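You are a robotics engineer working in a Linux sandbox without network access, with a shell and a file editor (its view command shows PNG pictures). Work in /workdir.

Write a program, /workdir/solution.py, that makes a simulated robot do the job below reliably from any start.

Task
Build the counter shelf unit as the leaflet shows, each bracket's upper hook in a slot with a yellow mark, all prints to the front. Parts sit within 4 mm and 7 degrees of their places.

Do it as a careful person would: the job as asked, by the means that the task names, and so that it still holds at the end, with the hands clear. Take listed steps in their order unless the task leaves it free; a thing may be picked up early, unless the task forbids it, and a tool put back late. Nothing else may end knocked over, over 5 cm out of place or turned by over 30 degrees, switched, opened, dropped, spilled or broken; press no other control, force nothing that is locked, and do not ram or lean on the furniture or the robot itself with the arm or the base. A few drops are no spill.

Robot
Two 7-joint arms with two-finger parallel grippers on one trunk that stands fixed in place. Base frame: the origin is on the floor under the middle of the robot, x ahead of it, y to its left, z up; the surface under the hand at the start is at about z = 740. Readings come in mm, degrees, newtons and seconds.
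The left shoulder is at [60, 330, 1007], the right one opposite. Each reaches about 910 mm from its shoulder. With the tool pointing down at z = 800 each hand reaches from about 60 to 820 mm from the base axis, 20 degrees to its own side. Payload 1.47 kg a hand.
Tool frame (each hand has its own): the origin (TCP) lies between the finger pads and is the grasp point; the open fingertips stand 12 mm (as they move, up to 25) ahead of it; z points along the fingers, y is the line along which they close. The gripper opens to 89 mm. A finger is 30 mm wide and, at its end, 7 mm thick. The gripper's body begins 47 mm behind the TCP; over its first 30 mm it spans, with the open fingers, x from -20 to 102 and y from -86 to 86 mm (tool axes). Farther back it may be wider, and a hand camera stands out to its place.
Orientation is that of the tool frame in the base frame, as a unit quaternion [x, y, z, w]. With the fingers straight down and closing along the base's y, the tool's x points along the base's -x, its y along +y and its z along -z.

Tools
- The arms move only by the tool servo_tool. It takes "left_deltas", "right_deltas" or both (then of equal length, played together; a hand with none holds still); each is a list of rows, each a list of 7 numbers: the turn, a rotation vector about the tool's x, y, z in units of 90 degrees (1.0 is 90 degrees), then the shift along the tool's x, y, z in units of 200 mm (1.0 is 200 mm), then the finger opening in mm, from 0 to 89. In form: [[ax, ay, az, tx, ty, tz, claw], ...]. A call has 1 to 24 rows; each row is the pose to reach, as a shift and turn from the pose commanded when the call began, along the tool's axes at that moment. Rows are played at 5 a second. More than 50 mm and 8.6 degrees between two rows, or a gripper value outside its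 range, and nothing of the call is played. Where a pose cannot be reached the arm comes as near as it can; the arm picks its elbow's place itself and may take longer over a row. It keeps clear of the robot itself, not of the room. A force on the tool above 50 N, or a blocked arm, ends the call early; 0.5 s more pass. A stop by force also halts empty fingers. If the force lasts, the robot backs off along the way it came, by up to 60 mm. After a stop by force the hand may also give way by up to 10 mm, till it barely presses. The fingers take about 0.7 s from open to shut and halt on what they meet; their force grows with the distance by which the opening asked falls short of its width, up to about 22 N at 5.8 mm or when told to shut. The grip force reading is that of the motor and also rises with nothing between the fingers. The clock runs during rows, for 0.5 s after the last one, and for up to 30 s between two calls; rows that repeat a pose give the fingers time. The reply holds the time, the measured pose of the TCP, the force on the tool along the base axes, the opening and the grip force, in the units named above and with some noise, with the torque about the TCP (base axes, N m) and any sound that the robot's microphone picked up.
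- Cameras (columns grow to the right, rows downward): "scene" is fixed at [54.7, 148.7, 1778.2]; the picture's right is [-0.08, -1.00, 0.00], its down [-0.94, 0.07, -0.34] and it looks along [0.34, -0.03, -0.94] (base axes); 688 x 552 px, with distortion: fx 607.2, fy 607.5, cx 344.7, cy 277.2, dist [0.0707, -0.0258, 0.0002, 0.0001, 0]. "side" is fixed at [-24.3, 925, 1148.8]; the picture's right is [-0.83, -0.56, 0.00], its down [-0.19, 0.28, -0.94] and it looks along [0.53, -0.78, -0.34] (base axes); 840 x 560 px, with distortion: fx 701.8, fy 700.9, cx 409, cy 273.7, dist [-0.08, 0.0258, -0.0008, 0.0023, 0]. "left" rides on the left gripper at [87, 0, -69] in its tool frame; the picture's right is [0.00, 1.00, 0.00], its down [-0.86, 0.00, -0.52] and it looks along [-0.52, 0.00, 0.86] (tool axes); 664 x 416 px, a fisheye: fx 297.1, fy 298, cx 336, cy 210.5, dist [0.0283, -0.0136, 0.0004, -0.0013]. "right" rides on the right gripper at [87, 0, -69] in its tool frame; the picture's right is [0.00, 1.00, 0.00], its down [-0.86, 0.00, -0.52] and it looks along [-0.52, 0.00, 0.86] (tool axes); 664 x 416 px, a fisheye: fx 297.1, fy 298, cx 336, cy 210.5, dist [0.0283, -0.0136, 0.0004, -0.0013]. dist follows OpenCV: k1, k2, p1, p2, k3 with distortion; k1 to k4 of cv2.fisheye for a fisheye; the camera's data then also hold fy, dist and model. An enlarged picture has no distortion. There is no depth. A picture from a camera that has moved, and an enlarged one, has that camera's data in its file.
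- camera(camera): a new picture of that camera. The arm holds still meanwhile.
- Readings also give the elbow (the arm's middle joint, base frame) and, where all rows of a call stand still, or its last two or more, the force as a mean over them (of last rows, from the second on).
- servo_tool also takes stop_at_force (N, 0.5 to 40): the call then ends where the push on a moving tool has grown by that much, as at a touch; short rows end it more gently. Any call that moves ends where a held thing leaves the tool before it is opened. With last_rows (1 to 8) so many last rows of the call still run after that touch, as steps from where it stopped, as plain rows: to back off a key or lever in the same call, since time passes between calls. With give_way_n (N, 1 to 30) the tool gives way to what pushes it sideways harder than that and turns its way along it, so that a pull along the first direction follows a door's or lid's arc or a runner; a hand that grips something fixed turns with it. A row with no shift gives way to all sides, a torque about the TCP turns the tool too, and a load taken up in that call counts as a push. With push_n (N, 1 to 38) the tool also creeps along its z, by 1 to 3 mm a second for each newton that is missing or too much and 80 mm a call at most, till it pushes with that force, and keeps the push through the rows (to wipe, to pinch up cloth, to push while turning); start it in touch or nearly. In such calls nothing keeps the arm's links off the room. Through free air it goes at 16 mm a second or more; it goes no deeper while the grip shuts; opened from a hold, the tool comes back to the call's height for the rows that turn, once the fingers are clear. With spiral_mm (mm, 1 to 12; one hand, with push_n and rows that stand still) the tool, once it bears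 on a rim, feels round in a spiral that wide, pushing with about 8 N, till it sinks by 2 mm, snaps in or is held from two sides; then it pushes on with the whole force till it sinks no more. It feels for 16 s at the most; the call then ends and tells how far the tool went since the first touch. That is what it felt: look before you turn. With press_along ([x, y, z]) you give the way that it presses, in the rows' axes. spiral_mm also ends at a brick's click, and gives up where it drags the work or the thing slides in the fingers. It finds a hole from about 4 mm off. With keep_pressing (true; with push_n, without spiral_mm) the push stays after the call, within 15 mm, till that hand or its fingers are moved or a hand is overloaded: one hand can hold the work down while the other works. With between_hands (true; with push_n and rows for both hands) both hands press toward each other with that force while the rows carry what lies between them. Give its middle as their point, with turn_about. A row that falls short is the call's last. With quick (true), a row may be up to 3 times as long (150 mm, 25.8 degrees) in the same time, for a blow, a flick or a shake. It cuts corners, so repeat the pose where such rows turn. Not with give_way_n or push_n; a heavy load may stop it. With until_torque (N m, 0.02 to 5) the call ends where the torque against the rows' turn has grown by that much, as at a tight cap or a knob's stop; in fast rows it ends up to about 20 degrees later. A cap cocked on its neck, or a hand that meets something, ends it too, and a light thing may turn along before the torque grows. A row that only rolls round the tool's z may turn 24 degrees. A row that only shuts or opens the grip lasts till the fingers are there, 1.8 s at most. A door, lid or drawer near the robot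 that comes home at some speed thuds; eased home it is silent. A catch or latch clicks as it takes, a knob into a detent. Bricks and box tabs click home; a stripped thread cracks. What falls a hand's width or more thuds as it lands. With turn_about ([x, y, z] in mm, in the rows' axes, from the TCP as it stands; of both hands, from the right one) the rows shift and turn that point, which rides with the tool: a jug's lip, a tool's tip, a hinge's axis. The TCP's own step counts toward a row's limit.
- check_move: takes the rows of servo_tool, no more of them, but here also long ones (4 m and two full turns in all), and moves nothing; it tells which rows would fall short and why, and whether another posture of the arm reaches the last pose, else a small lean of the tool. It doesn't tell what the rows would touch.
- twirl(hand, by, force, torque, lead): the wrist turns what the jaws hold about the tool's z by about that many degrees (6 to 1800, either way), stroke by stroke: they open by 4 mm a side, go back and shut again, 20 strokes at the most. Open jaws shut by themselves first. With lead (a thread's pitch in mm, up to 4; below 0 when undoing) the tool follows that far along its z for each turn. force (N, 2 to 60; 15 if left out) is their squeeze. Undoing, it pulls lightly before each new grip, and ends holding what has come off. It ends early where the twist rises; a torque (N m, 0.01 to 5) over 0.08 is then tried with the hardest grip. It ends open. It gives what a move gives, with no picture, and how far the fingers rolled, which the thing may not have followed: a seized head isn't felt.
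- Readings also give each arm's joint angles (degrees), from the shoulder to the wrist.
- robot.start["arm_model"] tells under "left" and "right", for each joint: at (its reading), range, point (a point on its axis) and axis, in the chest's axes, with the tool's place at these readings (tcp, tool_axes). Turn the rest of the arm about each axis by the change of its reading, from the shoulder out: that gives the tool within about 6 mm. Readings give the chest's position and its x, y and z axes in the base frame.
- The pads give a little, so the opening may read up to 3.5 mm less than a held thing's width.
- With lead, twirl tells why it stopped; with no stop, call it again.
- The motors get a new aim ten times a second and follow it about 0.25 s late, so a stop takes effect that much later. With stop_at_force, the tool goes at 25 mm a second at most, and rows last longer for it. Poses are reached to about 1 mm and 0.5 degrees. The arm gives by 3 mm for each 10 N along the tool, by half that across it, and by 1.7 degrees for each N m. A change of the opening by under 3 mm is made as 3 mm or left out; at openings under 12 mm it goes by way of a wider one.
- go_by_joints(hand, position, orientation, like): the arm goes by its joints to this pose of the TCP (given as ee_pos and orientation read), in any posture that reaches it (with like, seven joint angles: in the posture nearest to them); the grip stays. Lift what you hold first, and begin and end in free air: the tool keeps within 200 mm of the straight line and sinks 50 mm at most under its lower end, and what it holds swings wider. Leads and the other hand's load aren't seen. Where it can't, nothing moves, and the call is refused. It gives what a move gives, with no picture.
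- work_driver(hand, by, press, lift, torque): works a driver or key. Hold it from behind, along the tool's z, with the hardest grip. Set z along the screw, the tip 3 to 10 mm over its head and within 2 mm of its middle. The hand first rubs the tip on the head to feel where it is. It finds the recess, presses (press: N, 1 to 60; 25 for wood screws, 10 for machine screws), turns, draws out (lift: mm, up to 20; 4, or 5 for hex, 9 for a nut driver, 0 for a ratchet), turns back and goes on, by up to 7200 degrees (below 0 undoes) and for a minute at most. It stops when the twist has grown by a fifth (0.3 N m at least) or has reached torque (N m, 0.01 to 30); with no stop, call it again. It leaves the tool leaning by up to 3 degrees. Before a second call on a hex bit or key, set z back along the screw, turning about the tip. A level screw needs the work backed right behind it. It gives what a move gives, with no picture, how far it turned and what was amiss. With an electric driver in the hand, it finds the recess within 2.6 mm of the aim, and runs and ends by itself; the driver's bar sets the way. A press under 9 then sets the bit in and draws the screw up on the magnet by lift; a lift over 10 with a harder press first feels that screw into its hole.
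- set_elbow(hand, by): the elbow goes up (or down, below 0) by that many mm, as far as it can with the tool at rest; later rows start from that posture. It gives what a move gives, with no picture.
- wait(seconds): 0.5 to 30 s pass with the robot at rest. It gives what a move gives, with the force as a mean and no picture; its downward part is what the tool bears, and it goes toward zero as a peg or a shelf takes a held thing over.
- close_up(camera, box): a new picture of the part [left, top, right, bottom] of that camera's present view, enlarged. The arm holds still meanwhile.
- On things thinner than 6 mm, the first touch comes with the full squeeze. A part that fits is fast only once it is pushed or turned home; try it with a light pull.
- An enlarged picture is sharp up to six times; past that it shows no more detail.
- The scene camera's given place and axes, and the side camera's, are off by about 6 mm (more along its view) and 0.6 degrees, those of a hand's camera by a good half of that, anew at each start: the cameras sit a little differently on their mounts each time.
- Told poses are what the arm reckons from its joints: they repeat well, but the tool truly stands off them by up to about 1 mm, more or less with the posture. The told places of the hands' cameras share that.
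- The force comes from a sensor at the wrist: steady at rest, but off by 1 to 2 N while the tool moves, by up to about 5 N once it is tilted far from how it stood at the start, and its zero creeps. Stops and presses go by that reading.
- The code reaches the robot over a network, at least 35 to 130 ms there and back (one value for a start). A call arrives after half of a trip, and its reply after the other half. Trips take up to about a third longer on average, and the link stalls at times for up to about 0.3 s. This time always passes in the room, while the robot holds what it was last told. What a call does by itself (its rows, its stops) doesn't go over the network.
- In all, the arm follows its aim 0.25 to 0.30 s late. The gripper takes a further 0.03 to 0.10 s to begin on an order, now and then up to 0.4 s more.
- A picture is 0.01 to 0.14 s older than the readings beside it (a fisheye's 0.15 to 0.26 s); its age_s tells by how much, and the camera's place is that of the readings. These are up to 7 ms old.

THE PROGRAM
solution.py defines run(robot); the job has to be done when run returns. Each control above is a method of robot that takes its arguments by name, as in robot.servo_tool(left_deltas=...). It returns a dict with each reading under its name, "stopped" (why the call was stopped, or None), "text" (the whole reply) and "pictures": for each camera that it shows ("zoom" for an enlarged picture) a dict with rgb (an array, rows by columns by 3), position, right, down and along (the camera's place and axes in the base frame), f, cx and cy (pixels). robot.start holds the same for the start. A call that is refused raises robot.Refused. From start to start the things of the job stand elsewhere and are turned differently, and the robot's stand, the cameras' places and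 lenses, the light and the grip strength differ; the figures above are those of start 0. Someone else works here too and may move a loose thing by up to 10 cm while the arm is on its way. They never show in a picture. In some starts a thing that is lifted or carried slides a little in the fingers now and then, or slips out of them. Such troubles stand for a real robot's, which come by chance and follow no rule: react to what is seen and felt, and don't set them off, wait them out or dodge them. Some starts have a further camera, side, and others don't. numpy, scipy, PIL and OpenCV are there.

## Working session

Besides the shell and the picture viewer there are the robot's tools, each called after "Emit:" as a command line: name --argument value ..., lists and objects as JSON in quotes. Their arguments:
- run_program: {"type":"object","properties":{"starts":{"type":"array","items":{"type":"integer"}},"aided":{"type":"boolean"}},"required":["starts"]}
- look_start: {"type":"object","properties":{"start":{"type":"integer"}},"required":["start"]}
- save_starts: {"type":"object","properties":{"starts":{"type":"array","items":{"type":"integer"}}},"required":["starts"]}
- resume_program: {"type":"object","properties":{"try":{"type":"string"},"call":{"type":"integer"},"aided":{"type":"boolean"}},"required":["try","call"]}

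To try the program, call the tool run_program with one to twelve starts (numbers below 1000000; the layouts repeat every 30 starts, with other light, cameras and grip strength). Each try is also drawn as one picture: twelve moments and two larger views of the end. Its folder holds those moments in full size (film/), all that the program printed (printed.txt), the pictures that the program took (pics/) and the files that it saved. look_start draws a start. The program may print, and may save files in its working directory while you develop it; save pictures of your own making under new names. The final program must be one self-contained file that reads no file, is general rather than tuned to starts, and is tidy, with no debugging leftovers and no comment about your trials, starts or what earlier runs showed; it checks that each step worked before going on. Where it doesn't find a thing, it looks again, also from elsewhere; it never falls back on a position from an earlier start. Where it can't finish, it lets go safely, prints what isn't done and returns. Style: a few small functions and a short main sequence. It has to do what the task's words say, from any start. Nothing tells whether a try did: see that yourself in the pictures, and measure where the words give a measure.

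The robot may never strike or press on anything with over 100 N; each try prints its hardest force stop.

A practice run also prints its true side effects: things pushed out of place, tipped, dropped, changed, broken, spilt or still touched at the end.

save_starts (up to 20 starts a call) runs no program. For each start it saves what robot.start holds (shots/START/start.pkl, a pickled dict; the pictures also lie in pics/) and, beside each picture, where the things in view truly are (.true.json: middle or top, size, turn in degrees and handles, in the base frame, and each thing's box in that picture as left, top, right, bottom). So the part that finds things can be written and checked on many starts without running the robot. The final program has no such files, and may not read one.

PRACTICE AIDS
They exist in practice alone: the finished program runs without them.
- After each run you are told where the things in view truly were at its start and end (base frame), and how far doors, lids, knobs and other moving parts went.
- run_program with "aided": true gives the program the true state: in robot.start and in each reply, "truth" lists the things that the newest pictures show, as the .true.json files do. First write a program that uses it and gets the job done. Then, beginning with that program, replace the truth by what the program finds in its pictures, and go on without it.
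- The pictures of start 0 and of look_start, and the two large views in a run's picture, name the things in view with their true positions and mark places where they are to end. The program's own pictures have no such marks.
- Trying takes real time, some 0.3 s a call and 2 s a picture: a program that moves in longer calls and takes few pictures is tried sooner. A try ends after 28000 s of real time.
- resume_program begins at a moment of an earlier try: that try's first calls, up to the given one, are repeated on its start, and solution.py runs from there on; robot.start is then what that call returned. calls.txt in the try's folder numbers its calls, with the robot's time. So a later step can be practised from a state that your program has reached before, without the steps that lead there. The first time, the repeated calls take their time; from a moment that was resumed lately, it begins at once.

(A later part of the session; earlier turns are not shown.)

View /workdir/pics/a.png

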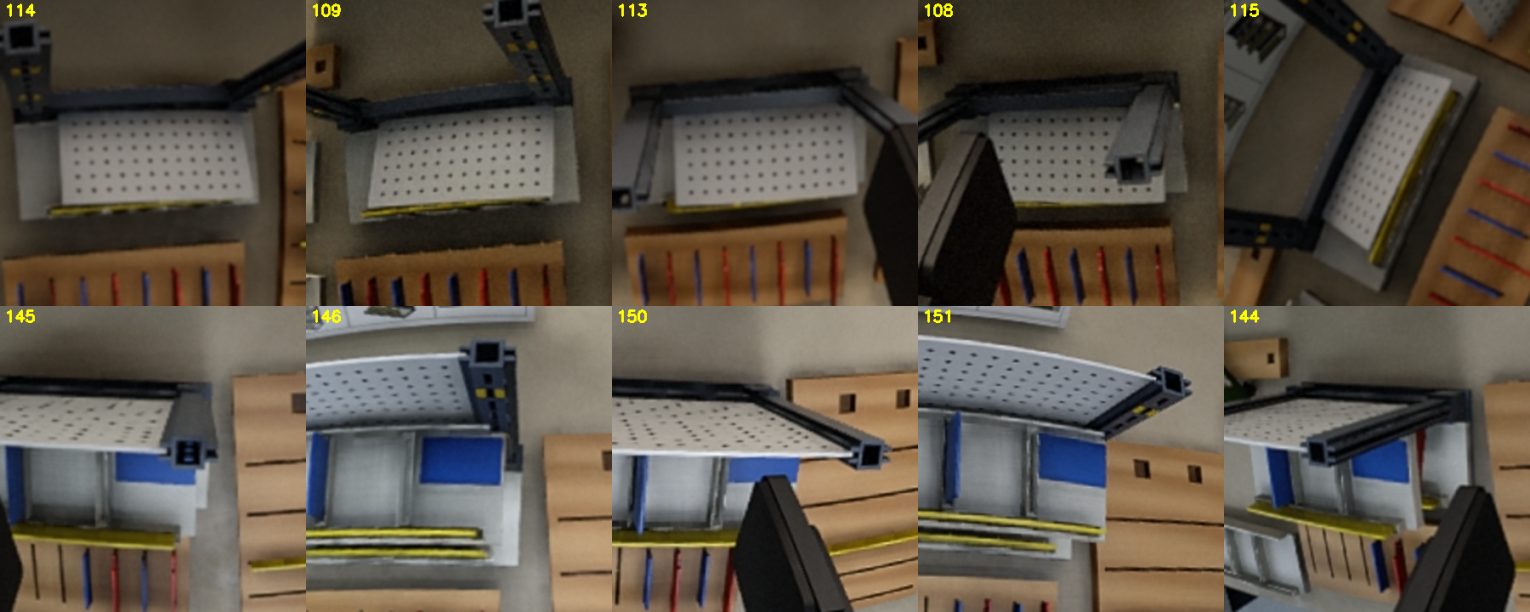

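```bash
cd /workdir && ls && wc -l src/* && cat b.sh
```

```text
b.sh
old
pics
runs
shots
solution.py
src
src_022
start0
w
    74 src/a_head.py
   145 src/b_shapes.py
   184 src/c_fit.py
   190 src/d_hand.py
   128 src/e_plan.py
   324 src/f_find.py
   269 src/g_bench.py
   295 src/h_grasp.py
   343 src/i_work.py
    64 src/j_job.py
  2016 total
#!/bin/bash
# b.sh x1  -> experiment build; b.sh dev -> full + recorder; b.sh -> final (lines ending in #D dropped)
cd /workdir
if [ -z "$1" ]; then cat src/*.py | grep -v '#D$' > solution.py
elif [ "$1" = dev ]; then cat src/*.py w/rec.py > solution.py
else cat src/*.py w/$1.py w/rec.py > solution.py; fi
python3 -c "import ast;ast.parse(open('/workdir/solution.py').read())"; wc -l solution.py
```

```bash
cd /workdir && cat src/a_head.py src/b_shapes.py
```

```text
"""Build the counter shelf unit of the leaflet.

Every part is found with the hand cameras by fitting its edges, taken, carried along a
checked path, felt into its place and looked at again.  Lengths are in mm, angles in degrees.
Poses are 4 x 4 matrices; a part's own x runs along it, y to its back and z up.
"""
import collections
import contextlib
import functools
import itertools
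import re

import cv2
import numpy as np
from numpy.linalg import inv, norm
from scipy.optimize import least_squares
from scipy.spatial import KDTree
from scipy.spatial.transform import Rotation

TABLE = 740.0
UP = np.array([0.0, 0.0, 1.0])
FOUND = 0.42            # the share of its edges that a thing must show
RANDOM = np.random.default_rng(0)


class Trouble(Exception):
    """A step did not work."""


class Lost(Trouble):
    """A thing is not where it was thought to be."""


class Refusal(Trouble):
    """The robot would not make a move."""


# ---------------------------------------------------------------- poses

def pose(x=0.0, y=0.0, z=0.0, rx=0.0, ry=0.0, rz=0.0):
    """A shift and a rotation vector as a matrix."""
    matrix = np.eye(4)
    matrix[:3, :3] = cv2.Rodrigues(np.radians([rx, ry, rz]))[0]
    matrix[:3, 3] = x, y, z
    return matrix


def vector(matrix):
    """The six numbers that pose() takes."""
    return np.r_[matrix[:3, 3], Rotation.from_matrix(matrix[:3, :3]).as_rotvec(degrees=True)]


def frame(origin, axes):
    matrix = np.eye(4)
    matrix[:3, :3] = np.transpose(axes)
    matrix[:3, 3] = origin
    return matrix


def apply(matrix, points):
    return np.asarray(points, float) @ matrix[:3, :3].T + matrix[:3, 3]


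def unit(v):
    return v / (norm(v, axis=-1, keepdims=True) + 1e-9)


def heading(v):
    return np.degrees(np.arctan2(v[1], v[0]))


def wrapped(angle):
    return (angle + 180) % 360 - 180


# ---------------------------------------------------------------- shapes

def box(x, y, z):
    """A box from its three ranges; a single number is a range about zero."""
    return np.transpose([(-r, r) if np.isscalar(r) else sorted(r) for r in (x, y, z)]).astype(float)


def gaps(points, boxes):
    """About how far each point lies outside the nearest of the boxes; below zero inside one."""
    return np.maximum(boxes[:, 0] - points[:, None], points[:, None] - boxes[:, 1]).max(-1).min(-1)


def loop(*corners):
    return [(a, b) for a, b in zip(corners, corners[1:] + corners[:1])]


def rim(x, y, z):
    """The edges of a level rectangle."""
    (x0, y0, _), (x1, y1, _) = box(x, y, 0)
    return loop((x0, y0, z), (x1, y0, z), (x1, y1, z), (x0, y1, z))


def wires(x, y, z):
    """The twelve edges of a box."""
    low, high = rim(x, y, z[0]), rim(x, y, z[1])
    return low + high + [(a[0], b[0]) for a, b in zip(low, high)]


def about(middle, half):
    return middle - half, middle + half


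def plate(outline, half):
    """The edges of an upright plate with an outline in x and z."""
    faces = [loop(*[(x, y, z) for x, z in outline]) for y in (-half, half)]
    return faces[0] + faces[1] + [(a[0], b[0]) for a, b in zip(*faces)]


class Shape:
    """Boxes that hide and obstruct, and edges, cut into short pieces, that show in pictures."""

    def __init__(self, blocks=(), boxes=(), edges=(), piece=3.0):
        self.boxes = np.array([box(*b) for b in (*blocks, *boxes)])
        pieces = []
        for a, b in [*edges, *(e for block in blocks for e in wires(*block))]:
            stops = np.linspace(a, b, max(1, round(norm(np.subtract(b, a)) / piece)) + 1)
            pieces += zip(stops[:-1], stops[1:])
        self.edges = np.array(pieces)
        self.bounds = np.array([self.boxes[:, 0].min(0), self.boxes[:, 1].max(0)])


class Thing:
    """A part of some kind at some pose; match tells how well the pictures bore that out."""

    def __init__(self, kind, place):
        self.kind, self.shape, self.pose = kind, SHAPES[kind], place
        self.match, self.inspected, self.marks = 0.0, False, np.zeros(len(SLOTS))

    def middle(self):
        return apply(self.pose, self.shape.bounds.mean(0))

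    def corners(self, margin=0.0):
        return apply(self.pose, list(itertools.product(*(self.shape.bounds + [[-margin], [margin]]).T)))


def fingertip(opening):
    return 25.5 - 13 * (opening / 89) ** 2


def finger_boxes(opening):
    """The fingers and the palm in the tool's frame."""
    tip, gap = fingertip(opening), opening / 2
    links = [(15.5, gap, 7.5, (tip - 40, tip)), (8, gap, 14, (tip - 40, tip - 9)), (15, gap, 19, (tip - 50, tip - 39)),
             (13, 0.6 * gap, 0.4 * gap + 32, (-47, tip - 48)), (7, gap, 59 - 0.38 * gap, (-75, tip - 57))]
    return np.array([box(27, 51, (-77, -46))]
                    + [box(x, (s * y, s * (y + thick)), z) for x, y, thick, z in links for s in SIDES])


BODY = np.array([box(34, 51, (-150, -77)), box((-59, -34), 18, (-119, -79)), box(42, 42, (-290, -150)),
                 box((73, 103), 22, (-80, -65)), box((73, 110), 22, (-99, -77)), box((34, 85), 12, (-125, -90))])
CAMERA = frame((87, 0, -69), [(0, 1, 0), (-0.8555, 0, -0.5178), (-0.5178, 0, 0.8555)])
POST, POST_TOP, FLOOR = 105.0, 232.0, 8.0       # sockets from the middle, an upright's length, a socket's floor
SLOTS = 60.0 + 22.0 * np.arange(8)              # the slots' middles over an upright's foot
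SIDES = (-1, 1)
BRACKET = [(-87.5, 0), (-7.5, 0), (-5.3, -2.2), (-5.3, -6), (0, -6), (0, -7), (7, -7), (9, -9), (9, -19.3),
           (3.5, -19.3), (3.5, -13.8), (0, -13.8), (0, -29), (7, -29), (9, -31), (9, -41.3), (3.5, -41.3),
           (3.5, -35.8), (0, -35.8), (0, -41.8), (-12, -41.8), (-87.5, -12)]


def channel(x, y, floor):
    """Boxes and edges of a funnel-mouthed channel with the given outer ranges."""
    (x0, y0, _), (x1, y1, _) = box(x, y, 0)
    mouth = floor + 15.6
    slot = rim((x0 + 3.4, x1 - 3.4), (y0 + 3.4, y1 - 3.4), mouth - 3)
    walls = [(x, (y0, y0 + 1)), (x, (y1 - 1, y1)), ((x0, x0 + 1), y), ((x1 - 1, x1), y)]
    return [(x, y, (floor, mouth - 3))] + [(*wall, (floor, mouth)) for wall in walls], rim(x, y, mouth) + slot


def base_shape():
    boxes, edges = channel(99.8, about(-104.9, 5.15), 19.2)
    blocks = [(90, 7.7, (3, 43))] + [(about(s * POST, 14.85), 14.85, (3, 43)) for s in SIDES]
    edges += rim(124.6, (-112.5, -17.4), 19) + [e for s in SIDES for e in rim(about(s * POST, 10.2), 10.2, 43)]
    return Shape(blocks, boxes + [(124.6, (-112.5, -17.4), (0, 19)), (125, (-114, 16), (0, 3))], edges)


def upright_shape():
    lips = [((s * 10, s * 17), (t * 2.4, t * 5), (40, POST_TOP)) for s in SIDES for t in SIDES]
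    slots = [e for z in SLOTS for e in loop(*[(x, -10, z + h) for x, h in ((-2.5, -8), (2.5, -8), (2.5, 8), (-2.5, 8))])]
    return Shape([(10, 10, (0, POST_TOP)), *lips], edges=rim(7.35, 7.35, POST_TOP) + slots, piece=4.0)


def shelf_shape():
    boxes, edges = [(111.4, 45.8, (0, 14.6))], []
    for x, y in [(99.8, (-45.8, -36))] + [(about(s * 35, 5.05), (-36, 41)) for s in SIDES]:
        boxes, edges = (a + b for a, b in zip((boxes, edges), channel(x, y, 14.5)))
    edges += [((s * 111.4, -45.8, 0), (s * 111.4, 45.8, 0)) for s in SIDES] + rim(111.4, 45.8, 14.6)
    return Shape([(99.9, (42.9, 45.9), (14.6, 33.8))], boxes, edges)


def header_shape():
    feet = [(about(s * POST, r), r, z) for s in SIDES for r, z in ((10, (12, 17)), (6.5, (0, 12)))]
    return Shape([(120, 2, (17, 72)), *feet])


def leaflet_shape():
    """An A3 sheet that leans back by 30 degrees, with the lines between its pictures."""
    def spot(x, up):
        return x, up * 0.5, up * 0.866

    edges = [(spot(x, 17), spot(x, 273)) for x in (-200, -100, 0, 100, 200)]
    edges += [(spot(-200, up), spot(200, up)) for up in (17, 102, 188, 273)]
    edges += loop(spot(-210, 8), spot(210, 8), spot(210, 305), spot(-210, 305))
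    return Shape((), [(210, (up * 0.5 + 1, 155), (0, up * 0.866)) for up in range(20, 310, 15)], edges, 12.0)


SHAPES = {
    "leaflet": leaflet_shape(), "plate rack": Shape([(150.3, 105, (0, 17.5))], piece=6.0),
    "small rack": Shape([(126, 57.7, (0, 22))], piece=6.0), "holder": Shape([(122.2, 25, (0, 18.3))], piece=6.0),
    "base": base_shape(), "upright": upright_shape(), "shelf": shelf_shape(), "header": header_shape(),
    "fence": Shape([(94.5, 1.5, (0, 30))]), "panel": Shape([(93.5, 1.5, (0, 97))]), "divider": Shape([(33, 1.5, (0, 40))], piece=2.0),
    "bracket": Shape(edges=plate(BRACKET, 1.5), piece=2.0, boxes=[
        ((x, -5.3), 1.5, (z, 0)) for x, z in ((-87.5, -12), (-68, -19.5), (-49, -27), (-30, -34.5))]
        + [((-12, 0), 1.5, (-41.8, -6)), ((0, 9), 1.5, (-19.3, -7)), ((0, 9), 1.5, (-41.3, -29))]),
}
```

```bash
cd /workdir && cat src/c_fit.py src/d_hand.py
```

```text
# ---------------------------------------------------------------- pictures and edge fitting

class View:
    """A picture of a hand camera.  Blocks are the poses and boxes of whatever the hands put in its way."""

    def __init__(self, picture, hand, tool, blocks):
        self.picture, self.hand, self.tool, self.blocks = picture, hand, tool, blocks

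    def rgb(self):
        return cv2.GaussianBlur(self.picture["rgb"].astype(np.float32), (0, 0), 0.7)

    def camera(self, mount=None):
        """The camera's pose, corrected for how it really sits on the hand."""
        return self.tool @ CAMERA @ pose(*(self.hand.mount if mount is None else mount))

    def project(self, points, mount=None):
        return pixels(self.picture, apply(inv(self.camera(mount)), points))

    def sees(self, points, things):
        """Which points lie in the picture, hidden neither by the things nor by the hand."""
        camera = self.camera()
        local = apply(inv(camera), points)
        size = np.array(self.picture["rgb"].shape[1::-1])
        spots = pixels(self.picture, local)
        seen = (unit(local)[:, 2] > 0.48) & ((spots > 4) & (spots < size - 5)).all(1)
        for place, boxes in [(t.pose, t.shape.boxes) for t in things] + self.blocks:
            back = inv(place)
            seen[seen] = ~crosses(apply(back, camera[:3, 3]), apply(back, points[seen]), boxes)
        return seen

    def sample(self, image, spots):
        spots = spots.astype(np.float32)
        return cv2.remap(image, spots[..., 0], spots[..., 1], cv2.INTER_LINEAR, None, cv2.BORDER_REPLICATE)


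def pixels(lens, local):
    """Where points in the camera's own axes lie in its picture."""
    flat = local[..., :2] / np.maximum(local[..., 2:], 1e-3)
    if lens.get("model") == "fisheye":
        radius = norm(flat, axis=-1, keepdims=True) + 1e-9
        angle = np.arctan(radius)
        flat = flat / radius * angle * np.polyval([*lens["dist"][::-1], 1], angle ** 2)
    return flat * [lens["f"], lens.get("fy", lens["f"])] + [lens["cx"], lens["cy"]]


def crosses(eye, points, boxes):
    """Whether the line from the eye to each point passes through one of the boxes."""
    enter, leave = 0, 1
    for rays, low, high in zip((points - eye + 1e-9).T, (boxes[:, 0] + 0.15 - eye).T, (boxes[:, 1] - 0.15 - eye).T):
        low, high = low[:, None] / rays, high[:, None] / rays
        enter, leave = np.maximum(enter, np.minimum(low, high)), np.minimum(leave, np.maximum(low, high))
    return (enter < leave).any(0)


class Probe:
    """The edges that a picture shows across the visible edges of a thing's model."""

    def __init__(self, view, thing, others, spread):
        ends = apply(thing.pose, thing.shape.edges)
        seen = view.sees(ends.mean(1), [thing, *others])
        span = np.diff(view.project(ends), axis=1)[:, 0]
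        keep = np.flatnonzero(seen & (norm(span, axis=1) > 0.8))
        keep = keep[np.linspace(0, len(keep) - 1, min(len(keep), 500)).astype(int)]
        self.view, self.count, self.points = view, len(keep), thing.shape.edges[keep].mean(1)
        self.normals = unit(span[keep]) @ [[0, 1], [-1, 0]]
        self.spots = view.project(apply(thing.pose, self.points))
        self.slopes = np.stack([self.moved(thing.pose @ pose(*step)) for step in np.eye(6) * 0.1], 1) * 10
        if self.count:
            self.scale = np.median(norm(self.slopes[:, :3], axis=1))
            self.reach = int(np.clip(2.8 * norm(self.slopes * spread, axis=1).max(), 8, 150))
            self.find_edges(span[keep])

    def moved(self, place):
        """How far each model point moves across its edge, in pixels."""
        return ((self.view.project(apply(place, self.points)) - self.spots) * self.normals).sum(1)

    def find_edges(self, span):
        steps = np.arange(-self.reach - 2, self.reach + 3)[:, None]
        lines = self.spots[:, None] + steps * self.normals[:, None]
        along = unit(span) * np.clip(norm(span, axis=1), 6, 16)[:, None]
        rgb = np.stack([self.view.sample(self.view.rgb, lines + k * along[:, None]) for k in np.linspace(-0.5, 0.5, 5)])
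        change = rgb[:, :, 2:] - rgb[:, :, :-2]
        change = (norm(change.mean(0), axis=-1) - 0.5 * norm(change.std(0), axis=-1)).clip(0)
        before, here, after = change[:, :-2], change[:, 1:-1], change[:, 2:]
        contrast = here / (rgb.mean((0, 3))[:, 2:-2] + 30)
        peak = (here > before) & (here >= after) & (contrast > 0.012)
        self.strength = np.where(peak, contrast / (contrast + 0.08), 0).astype(np.float32)
        self.offset = steps[2:-2, 0] + np.where(peak, (after - before) / (2 * (2 * here - before - after) + 1e-9), 0)

    def score(self, steps, slack):
        """For each of many small steps of the thing, how well its edges then lie on the picture's."""
        width = max(0.8, slack * self.scale)
        near = self.strength.copy()
        for k in range(1, min(int(2.5 * width) + 1, self.reach)):
            faded = self.strength * np.exp(-0.5 * (k / width) ** 2)
            near[:, k:] = np.maximum(near[:, k:], faded[:, :-k])
            near[:, :-k] = np.maximum(near[:, :-k], faded[:, k:])
        near -= 0.7 * cv2.blur(near, (int(10 * width) | 1, 1))
        columns = np.float32(self.slopes) @ np.float32(steps.T) + np.float32(self.reach)
        rows = np.repeat(np.arange(self.count, dtype=np.float32)[:, None], len(steps), 1)
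        return np.float32(self.share) @ cv2.remap(near, columns, rows, cv2.INTER_NEAREST, None, cv2.BORDER_REPLICATE)

    def nearest(self, expected, slack):
        """The offset of the edge that best answers each model point, and its weight."""
        width = max(0.9, slack * self.scale)
        merit = self.strength * np.exp(-0.5 * ((self.offset - expected[:, None]) / width) ** 2)
        best = np.arange(self.count), merit.argmax(1)
        return self.offset[best], merit[best]


def weigh(probes, spread):
    """Share out the say among the model points: more to those that few others can stand in for."""
    slopes = np.vstack([p.slopes / p.scale for p in probes]) * spread
    leverage = (slopes @ inv(slopes.T @ slopes + 2 * np.eye(6)) * slopes).sum(1)
    shares = np.minimum(leverage, 0.2) + 2 / len(leverage)
    for p, share in zip(probes, np.split(shares / shares.sum(), np.cumsum([p.count for p in probes]))):
        p.share = share


def search(probes, prior, spread):
    """The step of the thing, within about the spread of the prior step, that suits the pictures best."""
    slopes = np.vstack([p.slopes * spread / p.scale * np.sqrt(p.share)[:, None] for p in probes])
    _, sway, axes = np.linalg.svd(slopes, full_matrices=False)
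    expected = axes @ (prior / spread)
    steps, slack = RANDOM.normal(size=(2000, 6)) + expected, max(0.25 * sway[0], 0.8)
    steps[:100] = 0
    while True:
        merit = sum(p.score(steps @ axes * spread, slack) for p in probes) - 0.004 * ((steps - expected) ** 2).sum(1)
        best = steps[np.argsort(-merit)[:50]]
        if slack < 0.2:
            return best[0] @ axes * spread
        dice = RANDOM.random((1000, 6))
        noise = np.where(dice < 0.08, 1.3, (dice < 0.4) * np.minimum(slack / (sway + 1e-6), 0.5))
        steps = np.vstack([best, np.repeat(best, 20, 0) + RANDOM.normal(size=(1000, 6)) * noise])
        slack *= 0.75


def settle(probes, prior, spread):
    """Least squares on the nearest edges; prior is the step that leads back to the expected state."""
    step = np.zeros(len(spread))
    for slack in (0.6, 0.5, 0.4, 0.3, 0.3, 0.3):
        matrix, right = np.diag(spread ** -2.0), prior / spread ** 2
        for p in probes:
            offset, weight = p.nearest(p.slopes @ step, slack)
            weight = 0.15 * weight / (0.5 + 0.4 * p.scale) ** 2
            matrix, right = matrix + (p.slopes.T * weight) @ p.slopes, right + p.slopes.T @ (weight * offset)
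        step = np.linalg.solve(matrix, right)
    return step


def fit(thing, views, others, spread):
    """A copy of the thing, moved onto its edges in the views, with the share of them that were found."""
    spread = np.maximum(np.array(spread, float), 1e-3)
    found = Thing(thing.kind, thing.pose)
    for method, reach in ((search, spread), (search, spread), (settle, spread.clip(0, 0.5)), (settle, spread.clip(0, 0.5))):
        probes = [p for p in (Probe(view, found, others, reach) for view in views) if p.count >= 6]
        if not probes:
            return found
        weigh(probes, spread)
        step = method(probes, vector(inv(found.pose) @ thing.pose), spread)
        found.pose = found.pose @ pose(*step)
    found.match = float(sum(p.nearest(p.slopes @ step, 0.4)[1] @ p.share for p in probes))
    return found


def calibrate(hand, base, views, others):
    """Fit the seat of a hand's camera together with the pose of the base, which lies level on the table."""
    level = pose(*base.pose[:2, 3], TABLE, rz=heading(base.pose[:2, 0]))
    points, state = apply(inv(base.pose), base.corners()), np.zeros(12)
    spread = np.array([10, 10, 1, 0.1, 0.1, 3, 3.5, 3.5, 4, 0.35, 0.35, 0.35])

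    def misfit(state):
        corners = apply(level @ pose(*state[:6]), points)
        errors = [(view.project(corners, state[6:]) - spot) / view.picture["f"] / 0.004 for view, spot in zip(views, spots)]
        return np.r_[np.ravel([e / np.sqrt(1 + norm(e) / 2) for e in errors]), state / spread]

    base.pose = level
    for shift, turn, tries in ((12, 1.0, 3), (5, 0.7, 2), (2, 0.4, 1)):
        fits = [[fit(base, [view], others, (shift, shift, 0.4 * shift, 0.4, 0.4, turn)) for _ in range(tries)] for view in views]
        spots = [view.project(max(found, key=lambda t: t.match).corners()) for view, found in zip(views, fits)]
        state = least_squares(misfit, state).x
        base.pose, hand.mount = level @ pose(*state[:6]), state[6:]

# ---------------------------------------------------------------- the hands

def tool_pose(position, camera_side, lean=0.0):
    """Fingers down, the camera toward a compass angle; lean swings the fingers toward the camera's side."""
    return pose(*position, rz=camera_side) @ pose(ry=-lean) @ pose(rx=180)


class Turn:
    """The way from one orientation to another: the fingers swing the short way as the tool spins, by whole turns more if asked."""

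    def __init__(self, start, goal, turns=0):
        *_, z, w = Rotation.from_matrix(start[:3, :3].T @ goal[:3, :3]).as_quat()
        self.start, self.twist = start, wrapped(2 * np.degrees(np.arctan2(z, w))) + 360 * turns
        self.swing = vector(inv(start) @ goal @ pose(rz=-self.twist))[3:]
        self.angle = np.hypot(self.twist, norm(self.swing))

    def path(self, stops, step):
        """Poses along straight lines between stops, each a position and a share of the turn."""
        rows = []
        for a, b in zip(stops, stops[1:]):
            count = int(max(norm(b[:3] - a[:3]) / step, abs(b[3] - a[3]) * self.angle / 7.5)) + 1
            rows += list(np.linspace(a, b, count + 1)[1:])
        rows = np.array(rows)
        turned = (Rotation.from_rotvec(rows[:, 3:] * self.swing, degrees=True)
                  * Rotation.from_rotvec(rows[:, 3:] * [0, 0, self.twist], degrees=True))
        path = np.tile(np.eye(4), (len(rows), 1, 1))
        path[:, :3, :3], path[:, :3, 3] = self.start[:3, :3] @ turned.as_matrix(), rows[:, :3]
        return path


def glide(start, goal, step=45.0, turns=0):
    return Turn(start, goal, turns).path([np.r_[start[:3, 3], 0], np.r_[goal[:3, 3], 1]], step)


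class Hand:
    """One arm with its gripper and camera."""

    POSTURE = [15, -7, -52, 87, -6, 92, 2]      # the joints at home: out to the side and high up

    def __init__(self, robot, name):
        self.robot, self.name = robot, name
        self.side = 1 if name == "left" else -1
        self.chest, self.model = frame(robot.start["chest position"], robot.start["chest axes"]), robot.start["arm_model"][name]
        self.shoulder, self.lens = apply(self.chest, self.model["point"][0]), robot.start["pictures"][name]
        self.mount, self.claw, self.load, self.grasp = np.zeros(6), 89.0, None, None
        self.home = self.reckon(self.POSTURE)
        self.mate, self.shunned = None, []
        self.read(robot.start)

    def call(self, control, **arguments):
        try:
            reply = getattr(self.robot, control)(**arguments)
        except self.robot.Refused as refusal:
            raise Refusal(f"the robot refused: {refusal}") from None
        for hand in sorted((self, self.mate), key=lambda h: bool(h.load)):
            hand.read(reply)

    def read(self, reply):
        reading = {key[len(self.name) + 1:]: value for key, value in reply.items() if key.startswith(self.name)}
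        self.pose = frame(reading["ee_pos"], Rotation.from_quat(reading["orientation"]).as_matrix().T)
        self.force, self.opening = np.array(reading["force"]), reading["opening"]
        self.joints, self.elbow, self.stopped = reading["joint angles"], reading["elbow"], reply["stopped"]
        if self.load and (self.opening < self.grasp.width / 2 or "left the tool" in (self.stopped or "")):
            kind, self.load = self.load.kind, None
            raise Lost(f"the {kind} slipped from the fingers")

    def reckon(self, joints):
        """The tool's pose at the given joint angles."""
        place = self.chest
        for point, axis, angle in zip(self.model["point"], self.model["axis"], np.subtract(joints, self.model["at"])):
            place = place @ pose(*point, *np.multiply(axis, angle)) @ inv(pose(*point))
        return place @ frame(self.model["tcp"], self.model["tool_axes"])

    def posture(self, path):
        """For each pose, with the elbow up: wrist, elbow, stretch of the arm, and the wrist's bend, spin and roll."""
        path = np.reshape(path, (-1, 4, 4))
        along = path[:, :3, 2]
        heel = path[:, :3, 3] - 247 * along - self.shoulder
        forearm = unit(heel)
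        for _ in range(3):
            out = unit(forearm - (forearm * along).sum(1, keepdims=True) * along)
            wrist = heel - 76 * out
            stretch, ahead = norm(wrist, axis=1, keepdims=True), unit(wrist)
            above = unit(UP - ahead[:, 2:] * ahead)
            slope = np.arccos(np.clip((stretch ** 2 + 351 ** 2 - 298 ** 2) / (2 * 351 * stretch), -1, 1))
            forearm = np.cos(slope + 0.22) * ahead - np.sin(slope + 0.22) * above
        elbow = wrist - 351 * (np.cos(slope) * ahead - np.sin(slope) * above)
        bend = np.degrees(np.arccos((forearm * along).sum(1).clip(-1, 1)))
        spin = np.degrees(np.arctan2((out * path[:, :3, 1]).sum(1), (out * path[:, :3, 0]).sum(1)))
        roll = np.degrees(np.arccos((unit(np.cross(forearm, along)) * np.cross(above, ahead)).sum(1).clip(-1, 1)))
        return wrist + self.shoulder, elbow + self.shoulder, stretch[:, 0], bend, spin, roll

    def rows(self, path):
        steps = [vector(inv(self.pose) @ p) for p in path]
        return {self.name + "_deltas": [[*(s[3:] / 90), *(s[:3] / 200), self.claw] for s in steps]}

    def can_follow(self, path):
        """Whether the arm, from the posture that it is in, would keep near a path."""
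        with contextlib.suppress(self.robot.Refused):
            text = self.robot.check_move(**self.rows(path[::-1][::len(path) // 24 + 1][::-1]))["text"]
            if "short" in text: print("   check", text[:150], self.joints)  #D
            return all(float(mm) < 15 for mm in re.findall(r"short by ([\d.]+) mm", text))
        return False

    def play(self, path, claw=None, **options):
        """Go through the poses; False if the robot stopped or fell short."""
        self.claw = self.claw if claw is None else claw
        for first in range(0, len(path), 24):
            self.call("servo_tool", **self.rows(path[first:first + 24]), **options)
            short = vector(inv(self.pose) @ path[first:first + 24][-1])
            if self.stopped or norm(short[:3]) > 4 or norm(short[3:]) > 1:
                return False
        return True

    def move(self, goal, step=45.0, **options):
        return self.play(glide(self.pose, goal, step), **options)

    def shift(self, by, step=45.0, **options):
        return self.move(pose(*by) @ self.pose, step, **options)

    def pick_way(self, path):
        """Go through the poses one at a time, as long as the arm keeps near them."""
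        for goal in path:
            arrived = self.move(goal)
            if self.stopped or norm((goal - self.pose)[:3, 3]) > 15:
                break
        return arrived

    def close_in(self, goal, point=(0, 0, 0), tolerance=0.3):
        """Correct the pose until a point in the tool's frame is where the goal puts it."""
        for attempt in range(7):
            off = apply(goal, point) - apply(self.pose, point)
            if attempt < 2 and norm(vector(inv(goal) @ self.pose)[3:]) > 0.4:
                self.move(goal, 5, stop_at_force=15)
            elif norm(off) > tolerance:
                self.shift(off, 5, stop_at_force=15)
            else:
                break
            if self.stopped:
                raise Trouble("the hand has met something")
        if norm(apply(goal, point) - apply(self.pose, point)) > 3:
            raise Trouble("the arm cannot get there")

    def held(self):
        """What the hand holds, in the base frame."""
        return [Thing(self.load.kind, self.pose @ self.load.pose)] if self.load else []

    def points(self):
        """The skin of the hand and of what it holds, in the tool's frame."""
        if not self.load:
            return bare_hand(self.claw)
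        return np.vstack([bare_hand(self.grasp.width), apply(self.load.pose, skin(self.load.shape.boxes))])

    def grip(self, claw):
        self.play([self.pose] * 2, claw)

    def raise_elbow(self):
        _, elbow, _, _, spin, _ = self.posture(self.pose)
        if elbow[0, 2] - self.elbow[2] > 35 and abs(spin[0]) < 155:
            self.call("set_elbow", hand=self.name, by=float(elbow[0, 2] - self.elbow[2]))

    def swing(self, joints):
        """Go to a posture by the joints, if the robot finds a way there."""
        goal = self.reckon(joints)
        with contextlib.suppress(Refusal):
            self.call("go_by_joints", hand=self.name, position=goal[:3, 3].tolist(),
                      orientation=Rotation.from_matrix(goal[:3, :3]).as_quat().tolist(), like=joints.tolist())

    def look(self, at=None):
        """A picture at rest: the whole view, or a close-up that takes in the given points."""
        self.call("wait", seconds=0.5)
        if at is None:
            picture = self.robot.camera(camera=self.name)["pictures"][self.name]
        else:
            size = np.array(self.lens["rgb"].shape[1::-1])
            spots = pixels(self.lens, apply(inv(self.pose @ CAMERA @ pose(*self.mount)), at))
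            low, high = np.clip(spots.min(0) - 6, 0, size), np.clip(spots.max(0) + 6, 0, size)
            half = np.minimum(max(50, (high - low).max() / 2), size / 2)
            middle = np.clip((low + high) / 2, half, size - half)
            frame_box = [int(v) for v in (*(middle - half), *(middle + half))]
            picture = self.robot.close_up(camera=self.name, box=frame_box)["pictures"]["zoom"]
        return self.view(self.pose, picture)

    def view(self, tool, picture=None):
        """The view from a pose, past the hand's own fingers and load and past the other hand."""
        blocks = [(tool, finger_boxes(self.opening))] + ([(tool @ self.load.pose, self.load.shape.boxes)] if self.load else [])
        blocks.append((self.mate.pose, np.vstack([BODY, finger_boxes(self.mate.opening)])))
        return View(picture or self.lens, self, tool, blocks)
```

```bash
cd /workdir && cat src/e_plan.py src/j_job.py
```

```text
# ---------------------------------------------------------------- keeping clear

def skin(boxes, spacing=9.0):
    """Points all over the faces of the boxes."""
    points = []
    for low, high in boxes:
        axes = [np.linspace(a, b, int((b - a) / spacing) + 2) for a, b in zip(low, high)]
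        grid = np.stack(np.meshgrid(*axes), -1).reshape(-1, 3)
        points.append(grid[((grid == low) | (grid == high)).any(1)])
    return np.vstack(points)


LIMB = skin([box(42, 42, 42)], 14)


class Relief:
    """How high the things stand over each spot of the table, widened by a few margins."""

    MARGINS, CELL, CORNER = (0, 3, 10, 24), 2.0, np.array([-100.0, -900.0])

    def __init__(self, things, area, floor, afloat):
        """Outside the area, where nothing is known, the margins stand tall.  Afloat are points in the air."""
        blocks = [apply(t.pose, list(itertools.product(*block.T))) for t in things for block in t.shape.boxes]
        heights, known = np.full((900, 650), TABLE, np.float32), np.zeros((900, 650), np.uint8)
        for corners in sorted(blocks, key=lambda c: c[:, 2].max()):
            cv2.fillConvexPoly(heights, self.outline(corners), float(corners[:, 2].max()))
        cv2.fillConvexPoly(known, self.outline(area), 1)
        feared = np.float32(np.maximum(heights, np.where(cv2.dilate(known, np.ones((61, 61))), floor, max(floor, TABLE + 170))))
        self.layers = np.stack([heights] + [cv2.dilate(feared, cv2.getStructuringElement(cv2.MORPH_ELLIPSE, (m | 1, m | 1))) + m
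                                            for m in self.MARGINS[1:]])
        self.afloat = None if afloat is None else KDTree(afloat)
        self.brink = min((corners[:, 0].min() for corners in blocks), default=0)

    def outline(self, points):
        return cv2.convexHull(np.rint((points[:, :2] - self.CORNER) / self.CELL).astype(np.int32))

    def headroom(self, points):
        """For each margin, how high the points are above it."""
        x, y = np.moveaxis(np.rint((points[..., :2] - self.CORNER) / self.CELL).astype(int), -1, 0)
        return points[..., 2] - self.layers[:, y.clip(0, 899), x.clip(0, 649)]

    def crowding(self, points):
        """For each row of points, how many of the margins it breaks."""
        broken = (self.headroom(points) < 0).any(-1)
        if self.afloat:
            broken |= self.afloat.query(points, distance_upper_bound=40)[0].min(-1) < np.c_[list(self.MARGINS)] + 10
        return broken.sum(0)


@functools.cache
def bare_hand(claw, spared=4):
    """The skin of a hand and the plane on which its pads shut, without so much of the fingertips."""
    fingers = skin([*finger_boxes(claw), box(15, 0, (-20, fingertip(claw)))], 7)
    return np.vstack([skin(BODY), fingers[fingers[:, 2] < fingertip(claw) - spared]])


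def strain(hand, path):
    """How awkward the poses are for the arm: 0 easy, 1 just possible."""
    wrist, _, stretch, bend, _, roll = hand.posture(path)
    path = np.reshape(path, (-1, 4, 4))
    links = np.stack([wrist, *(path[:, :3, 3] - back * path[:, :3, 2] for back in (80, 247))])
    gap = norm(links[..., :2] - hand.shoulder[:2] * [1, -1], axis=-1).min(0)
    return np.max([(stretch - 560) / 78, (215 - stretch) / 50, (45 - bend) / 25, (bend - 130) / 25, (roll - 55) / 60,
                   (260 - gap) / 60, 0 * gap], 0)


def skeleton(hand, path):
    """For each pose, points along the arm from the shoulder to the fingers."""
    path = np.reshape(path, (-1, 4, 4))
    wrist, elbow = hand.posture(path)[:2]
    joints = np.stack([0 * wrist + hand.shoulder, elbow, wrist, path[:, :3, 3] - 247 * path[:, :3, 2], path[:, :3, 3]], 1)
    return np.concatenate([joints[:, 1:] + share * (joints[:, :-1] - joints[:, 1:]) for share in (0, 0.25, 0.5, 0.75)], 1)


def arm_gap(hand, path, mate_path):
    """For each pose, how near the arm comes to the other arm at any of that one's poses."""
    return norm(skeleton(hand, path)[:, :, None] - skeleton(hand.mate, mate_path).reshape(-1, 3), axis=-1).min((1, 2))


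def crowding(hand, path, points, relief):
    """How many margins the hand and the forearm break at each pose."""
    path = np.reshape(path, (-1, 4, 4))
    wrist, elbow = hand.posture(path)[:2]
    limb = np.concatenate([(wrist + k * (elbow - wrist))[:, None] + LIMB for k in (0, 0.2, 0.4)], 1)
    body = points @ path[:, :3, :3].transpose(0, 2, 1) + path[:, None, :3, 3]
    return relief.crowding(np.concatenate([body, limb], 1))


def winding(hand, path):
    """The wrist's spin along a path that starts where the hand is."""
    spin = np.unwrap(hand.posture([hand.pose, *path])[4], period=360)
    return spin + 360 * np.round((hand.side * hand.joints[6] - spin[0]) / 360)


def route(hand, goal, relief):
    """A short path to the goal that the arm can follow, clear of all things; a load is kept well over the table."""
    points, ends = hand.points(), (np.r_[hand.pose[:3, 3], 0], np.r_[goal[:3, 3], 1])
    turn = min((Turn(hand.pose, goal, k) for k in (0, -1, 1)),
               key=lambda t: max(abs(winding(hand, t.path(ends, 45))[-1]), 185))
    limit = max(1.0, *strain(hand, [hand.pose, goal])) + 0.03
    berth = min(220, *arm_gap(hand, [hand.pose, goal], hand.mate.pose)) - 5

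    def cost(stops):
        path = turn.path([ends[0], *stops, ends[1]], 22)
        spin = np.abs(winding(hand, path))
        awkward = (strain(hand, path) - limit).clip(0).sum() + (spin - max(185, spin[0], spin[-1])).clip(0).sum() / 20
        awkward += (berth - arm_gap(hand, path, hand.mate.pose)).clip(0).sum() / 50
        broken = crowding(hand, path, points, relief)
        broken[0] = min(broken[0], 2)
        risky = np.array([0, 40, 400, 2000 if broken[-1] == 3 else 1e4, 1e4])[broken] + 0.3 * bool(hand.load) * (relief.brink + 110 - path[:, 0, 3]).clip(0)
        return 22 * len(path) + risky.sum() + (1e4 + 1e3 * awkward) * (awkward > 0)

    top = max(ends[0][2], ends[1][2])
    tries = [np.array([[*ends[0][:2], top + up, 0], [*ends[1][:2], top + up, 1]]) for up in (0, 40, 90, 160, 240)]
    tries = [np.linspace(*ends, 4)[1:3]] + tries
    ranked = sorted(((cost(stops), k) for k, stops in enumerate(tries)))
    for attempt in range(400):
        best = tries[ranked[0][1]]
        if ranked[0][0] < 22 * len(turn.path([ends[0], *best, ends[1]], 22)) + 100 + 5 * attempt:
            break
        stops = tries[ranked[RANDOM.integers(min(4, len(ranked)))][1]]
        stops = stops + RANDOM.normal(size=(2, 4)) * [1, 1, 0.6, 0.004] * RANDOM.choice([15, 50, 120])
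        tries.append(stops.clip([180, -620, TABLE, 0], [900, 640, 1300, 1]))
        ranked = sorted(ranked + [(cost(tries[-1]), len(tries) - 1)])
    if ranked[0][0] >= 1e4:
        raise Trouble("no free path")
    return turn.path([ends[0], *tries[ranked[0][1]], ends[1]], 45)

# ---------------------------------------------------------------- the job

def marked_slots(bench, posts):
    """The heights of the two slots with a yellow mark.  If these have not shown yet, the uprights are looked at again."""
    for post in (None, *posts):
        if post:
            post.marks = yellowness(post, bench.close_ups(post), hiders(post, bench.things()))
        marked = SLOTS[np.maximum(posts[0].marks, posts[1].marks) > 0.7]
        if len(marked) == 2:
            return marked
    raise Trouble("the two yellow marks are not to be seen")


def leaflet(bench):
    """The seats in the leaflet's order; each is worked out once those before it are filled."""
    def drop(depth):
        return [(0, 0, depth + 28, 0), (0, 0, depth + 3, 0), (0, 0, -4, 0)]

    base = bench.built[0]
    sockets = [Seat(f"{name} upright", [base], pose(side * POST, 0, FLOOR), drop(35))
               for side, name in zip(SIDES, ("left", "right"))]
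    yield from sockets
    yield Seat("bottom fence", [base], pose(0, -104.9, 23), drop(12))
    posts = [seat.part for seat in sockets]
    for name, depth, end in (("lower", 197, 20), ("upper", 100, -4)):
        way = [(0, 0, depth + up, 1.6) for up in (30, 6, -20)] + [(0, 0, end, 0)]
        yield Seat(f"{name} panel", posts, pose(z=-depth), way, POST_TOP)
    for name, slot in zip(("lower", "upper"), marked_slots(bench, posts)):
        for side, post in zip(("left", "right"), posts):
            way = [(-38, 0, 7.4, 0), (-12, 0, 7.4, 0), (1.2, 0, 7.4, 0), (1.2, 0, -4, 0)]
            yield Seat(f"{name} {side} bracket", [post], pose(0, -10, 5.8, rz=90), way, slot)
        shelf = Seat(f"{name} shelf", posts, pose(0, -57.7, -6.2), [(0, -20, 38, 0), (0, 0, 15, 0), (0, 0, -4, 0)], slot)
        yield shelf
        yield Seat(f"{name} fence", [shelf.part], pose(0, -40.9, 17.4), drop(13))
        for side, x in (("left", -35), ("right", 35)):
            yield Seat(f"{name} {side} divider", [shelf.part], pose(x, 2.5, 18, rz=90), drop(12))
    yield Seat("header", posts, pose(z=-12), drop(12), POST_TOP)


def stand_down(bench):
    """Lay down what is still held and take the hands away."""
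    try:
        bench.retreat()
        if bench.holder():
            lay_down(bench, bench.holder())
            bench.retreat()
    except Trouble as trouble:
        print(f"The hands could not be cleared: {trouble}.")


def run(robot):
    bench = Bench(robot)
    begin(bench)  #D
    try:
        take_stock(bench)
        for seat in leaflet(bench):
            mark(bench, seat)  #D
            fill(bench, seat)
        print("The shelf unit is built.")
    except Trouble as trouble:
        left = collections.Counter(PARTS) - collections.Counter(t.kind for t in bench.built)
        print(f"Not done, as {trouble}. Still to be set: {', '.join(f'{n} x {kind}' for kind, n in left.items())}.")
    stand_down(bench)
```

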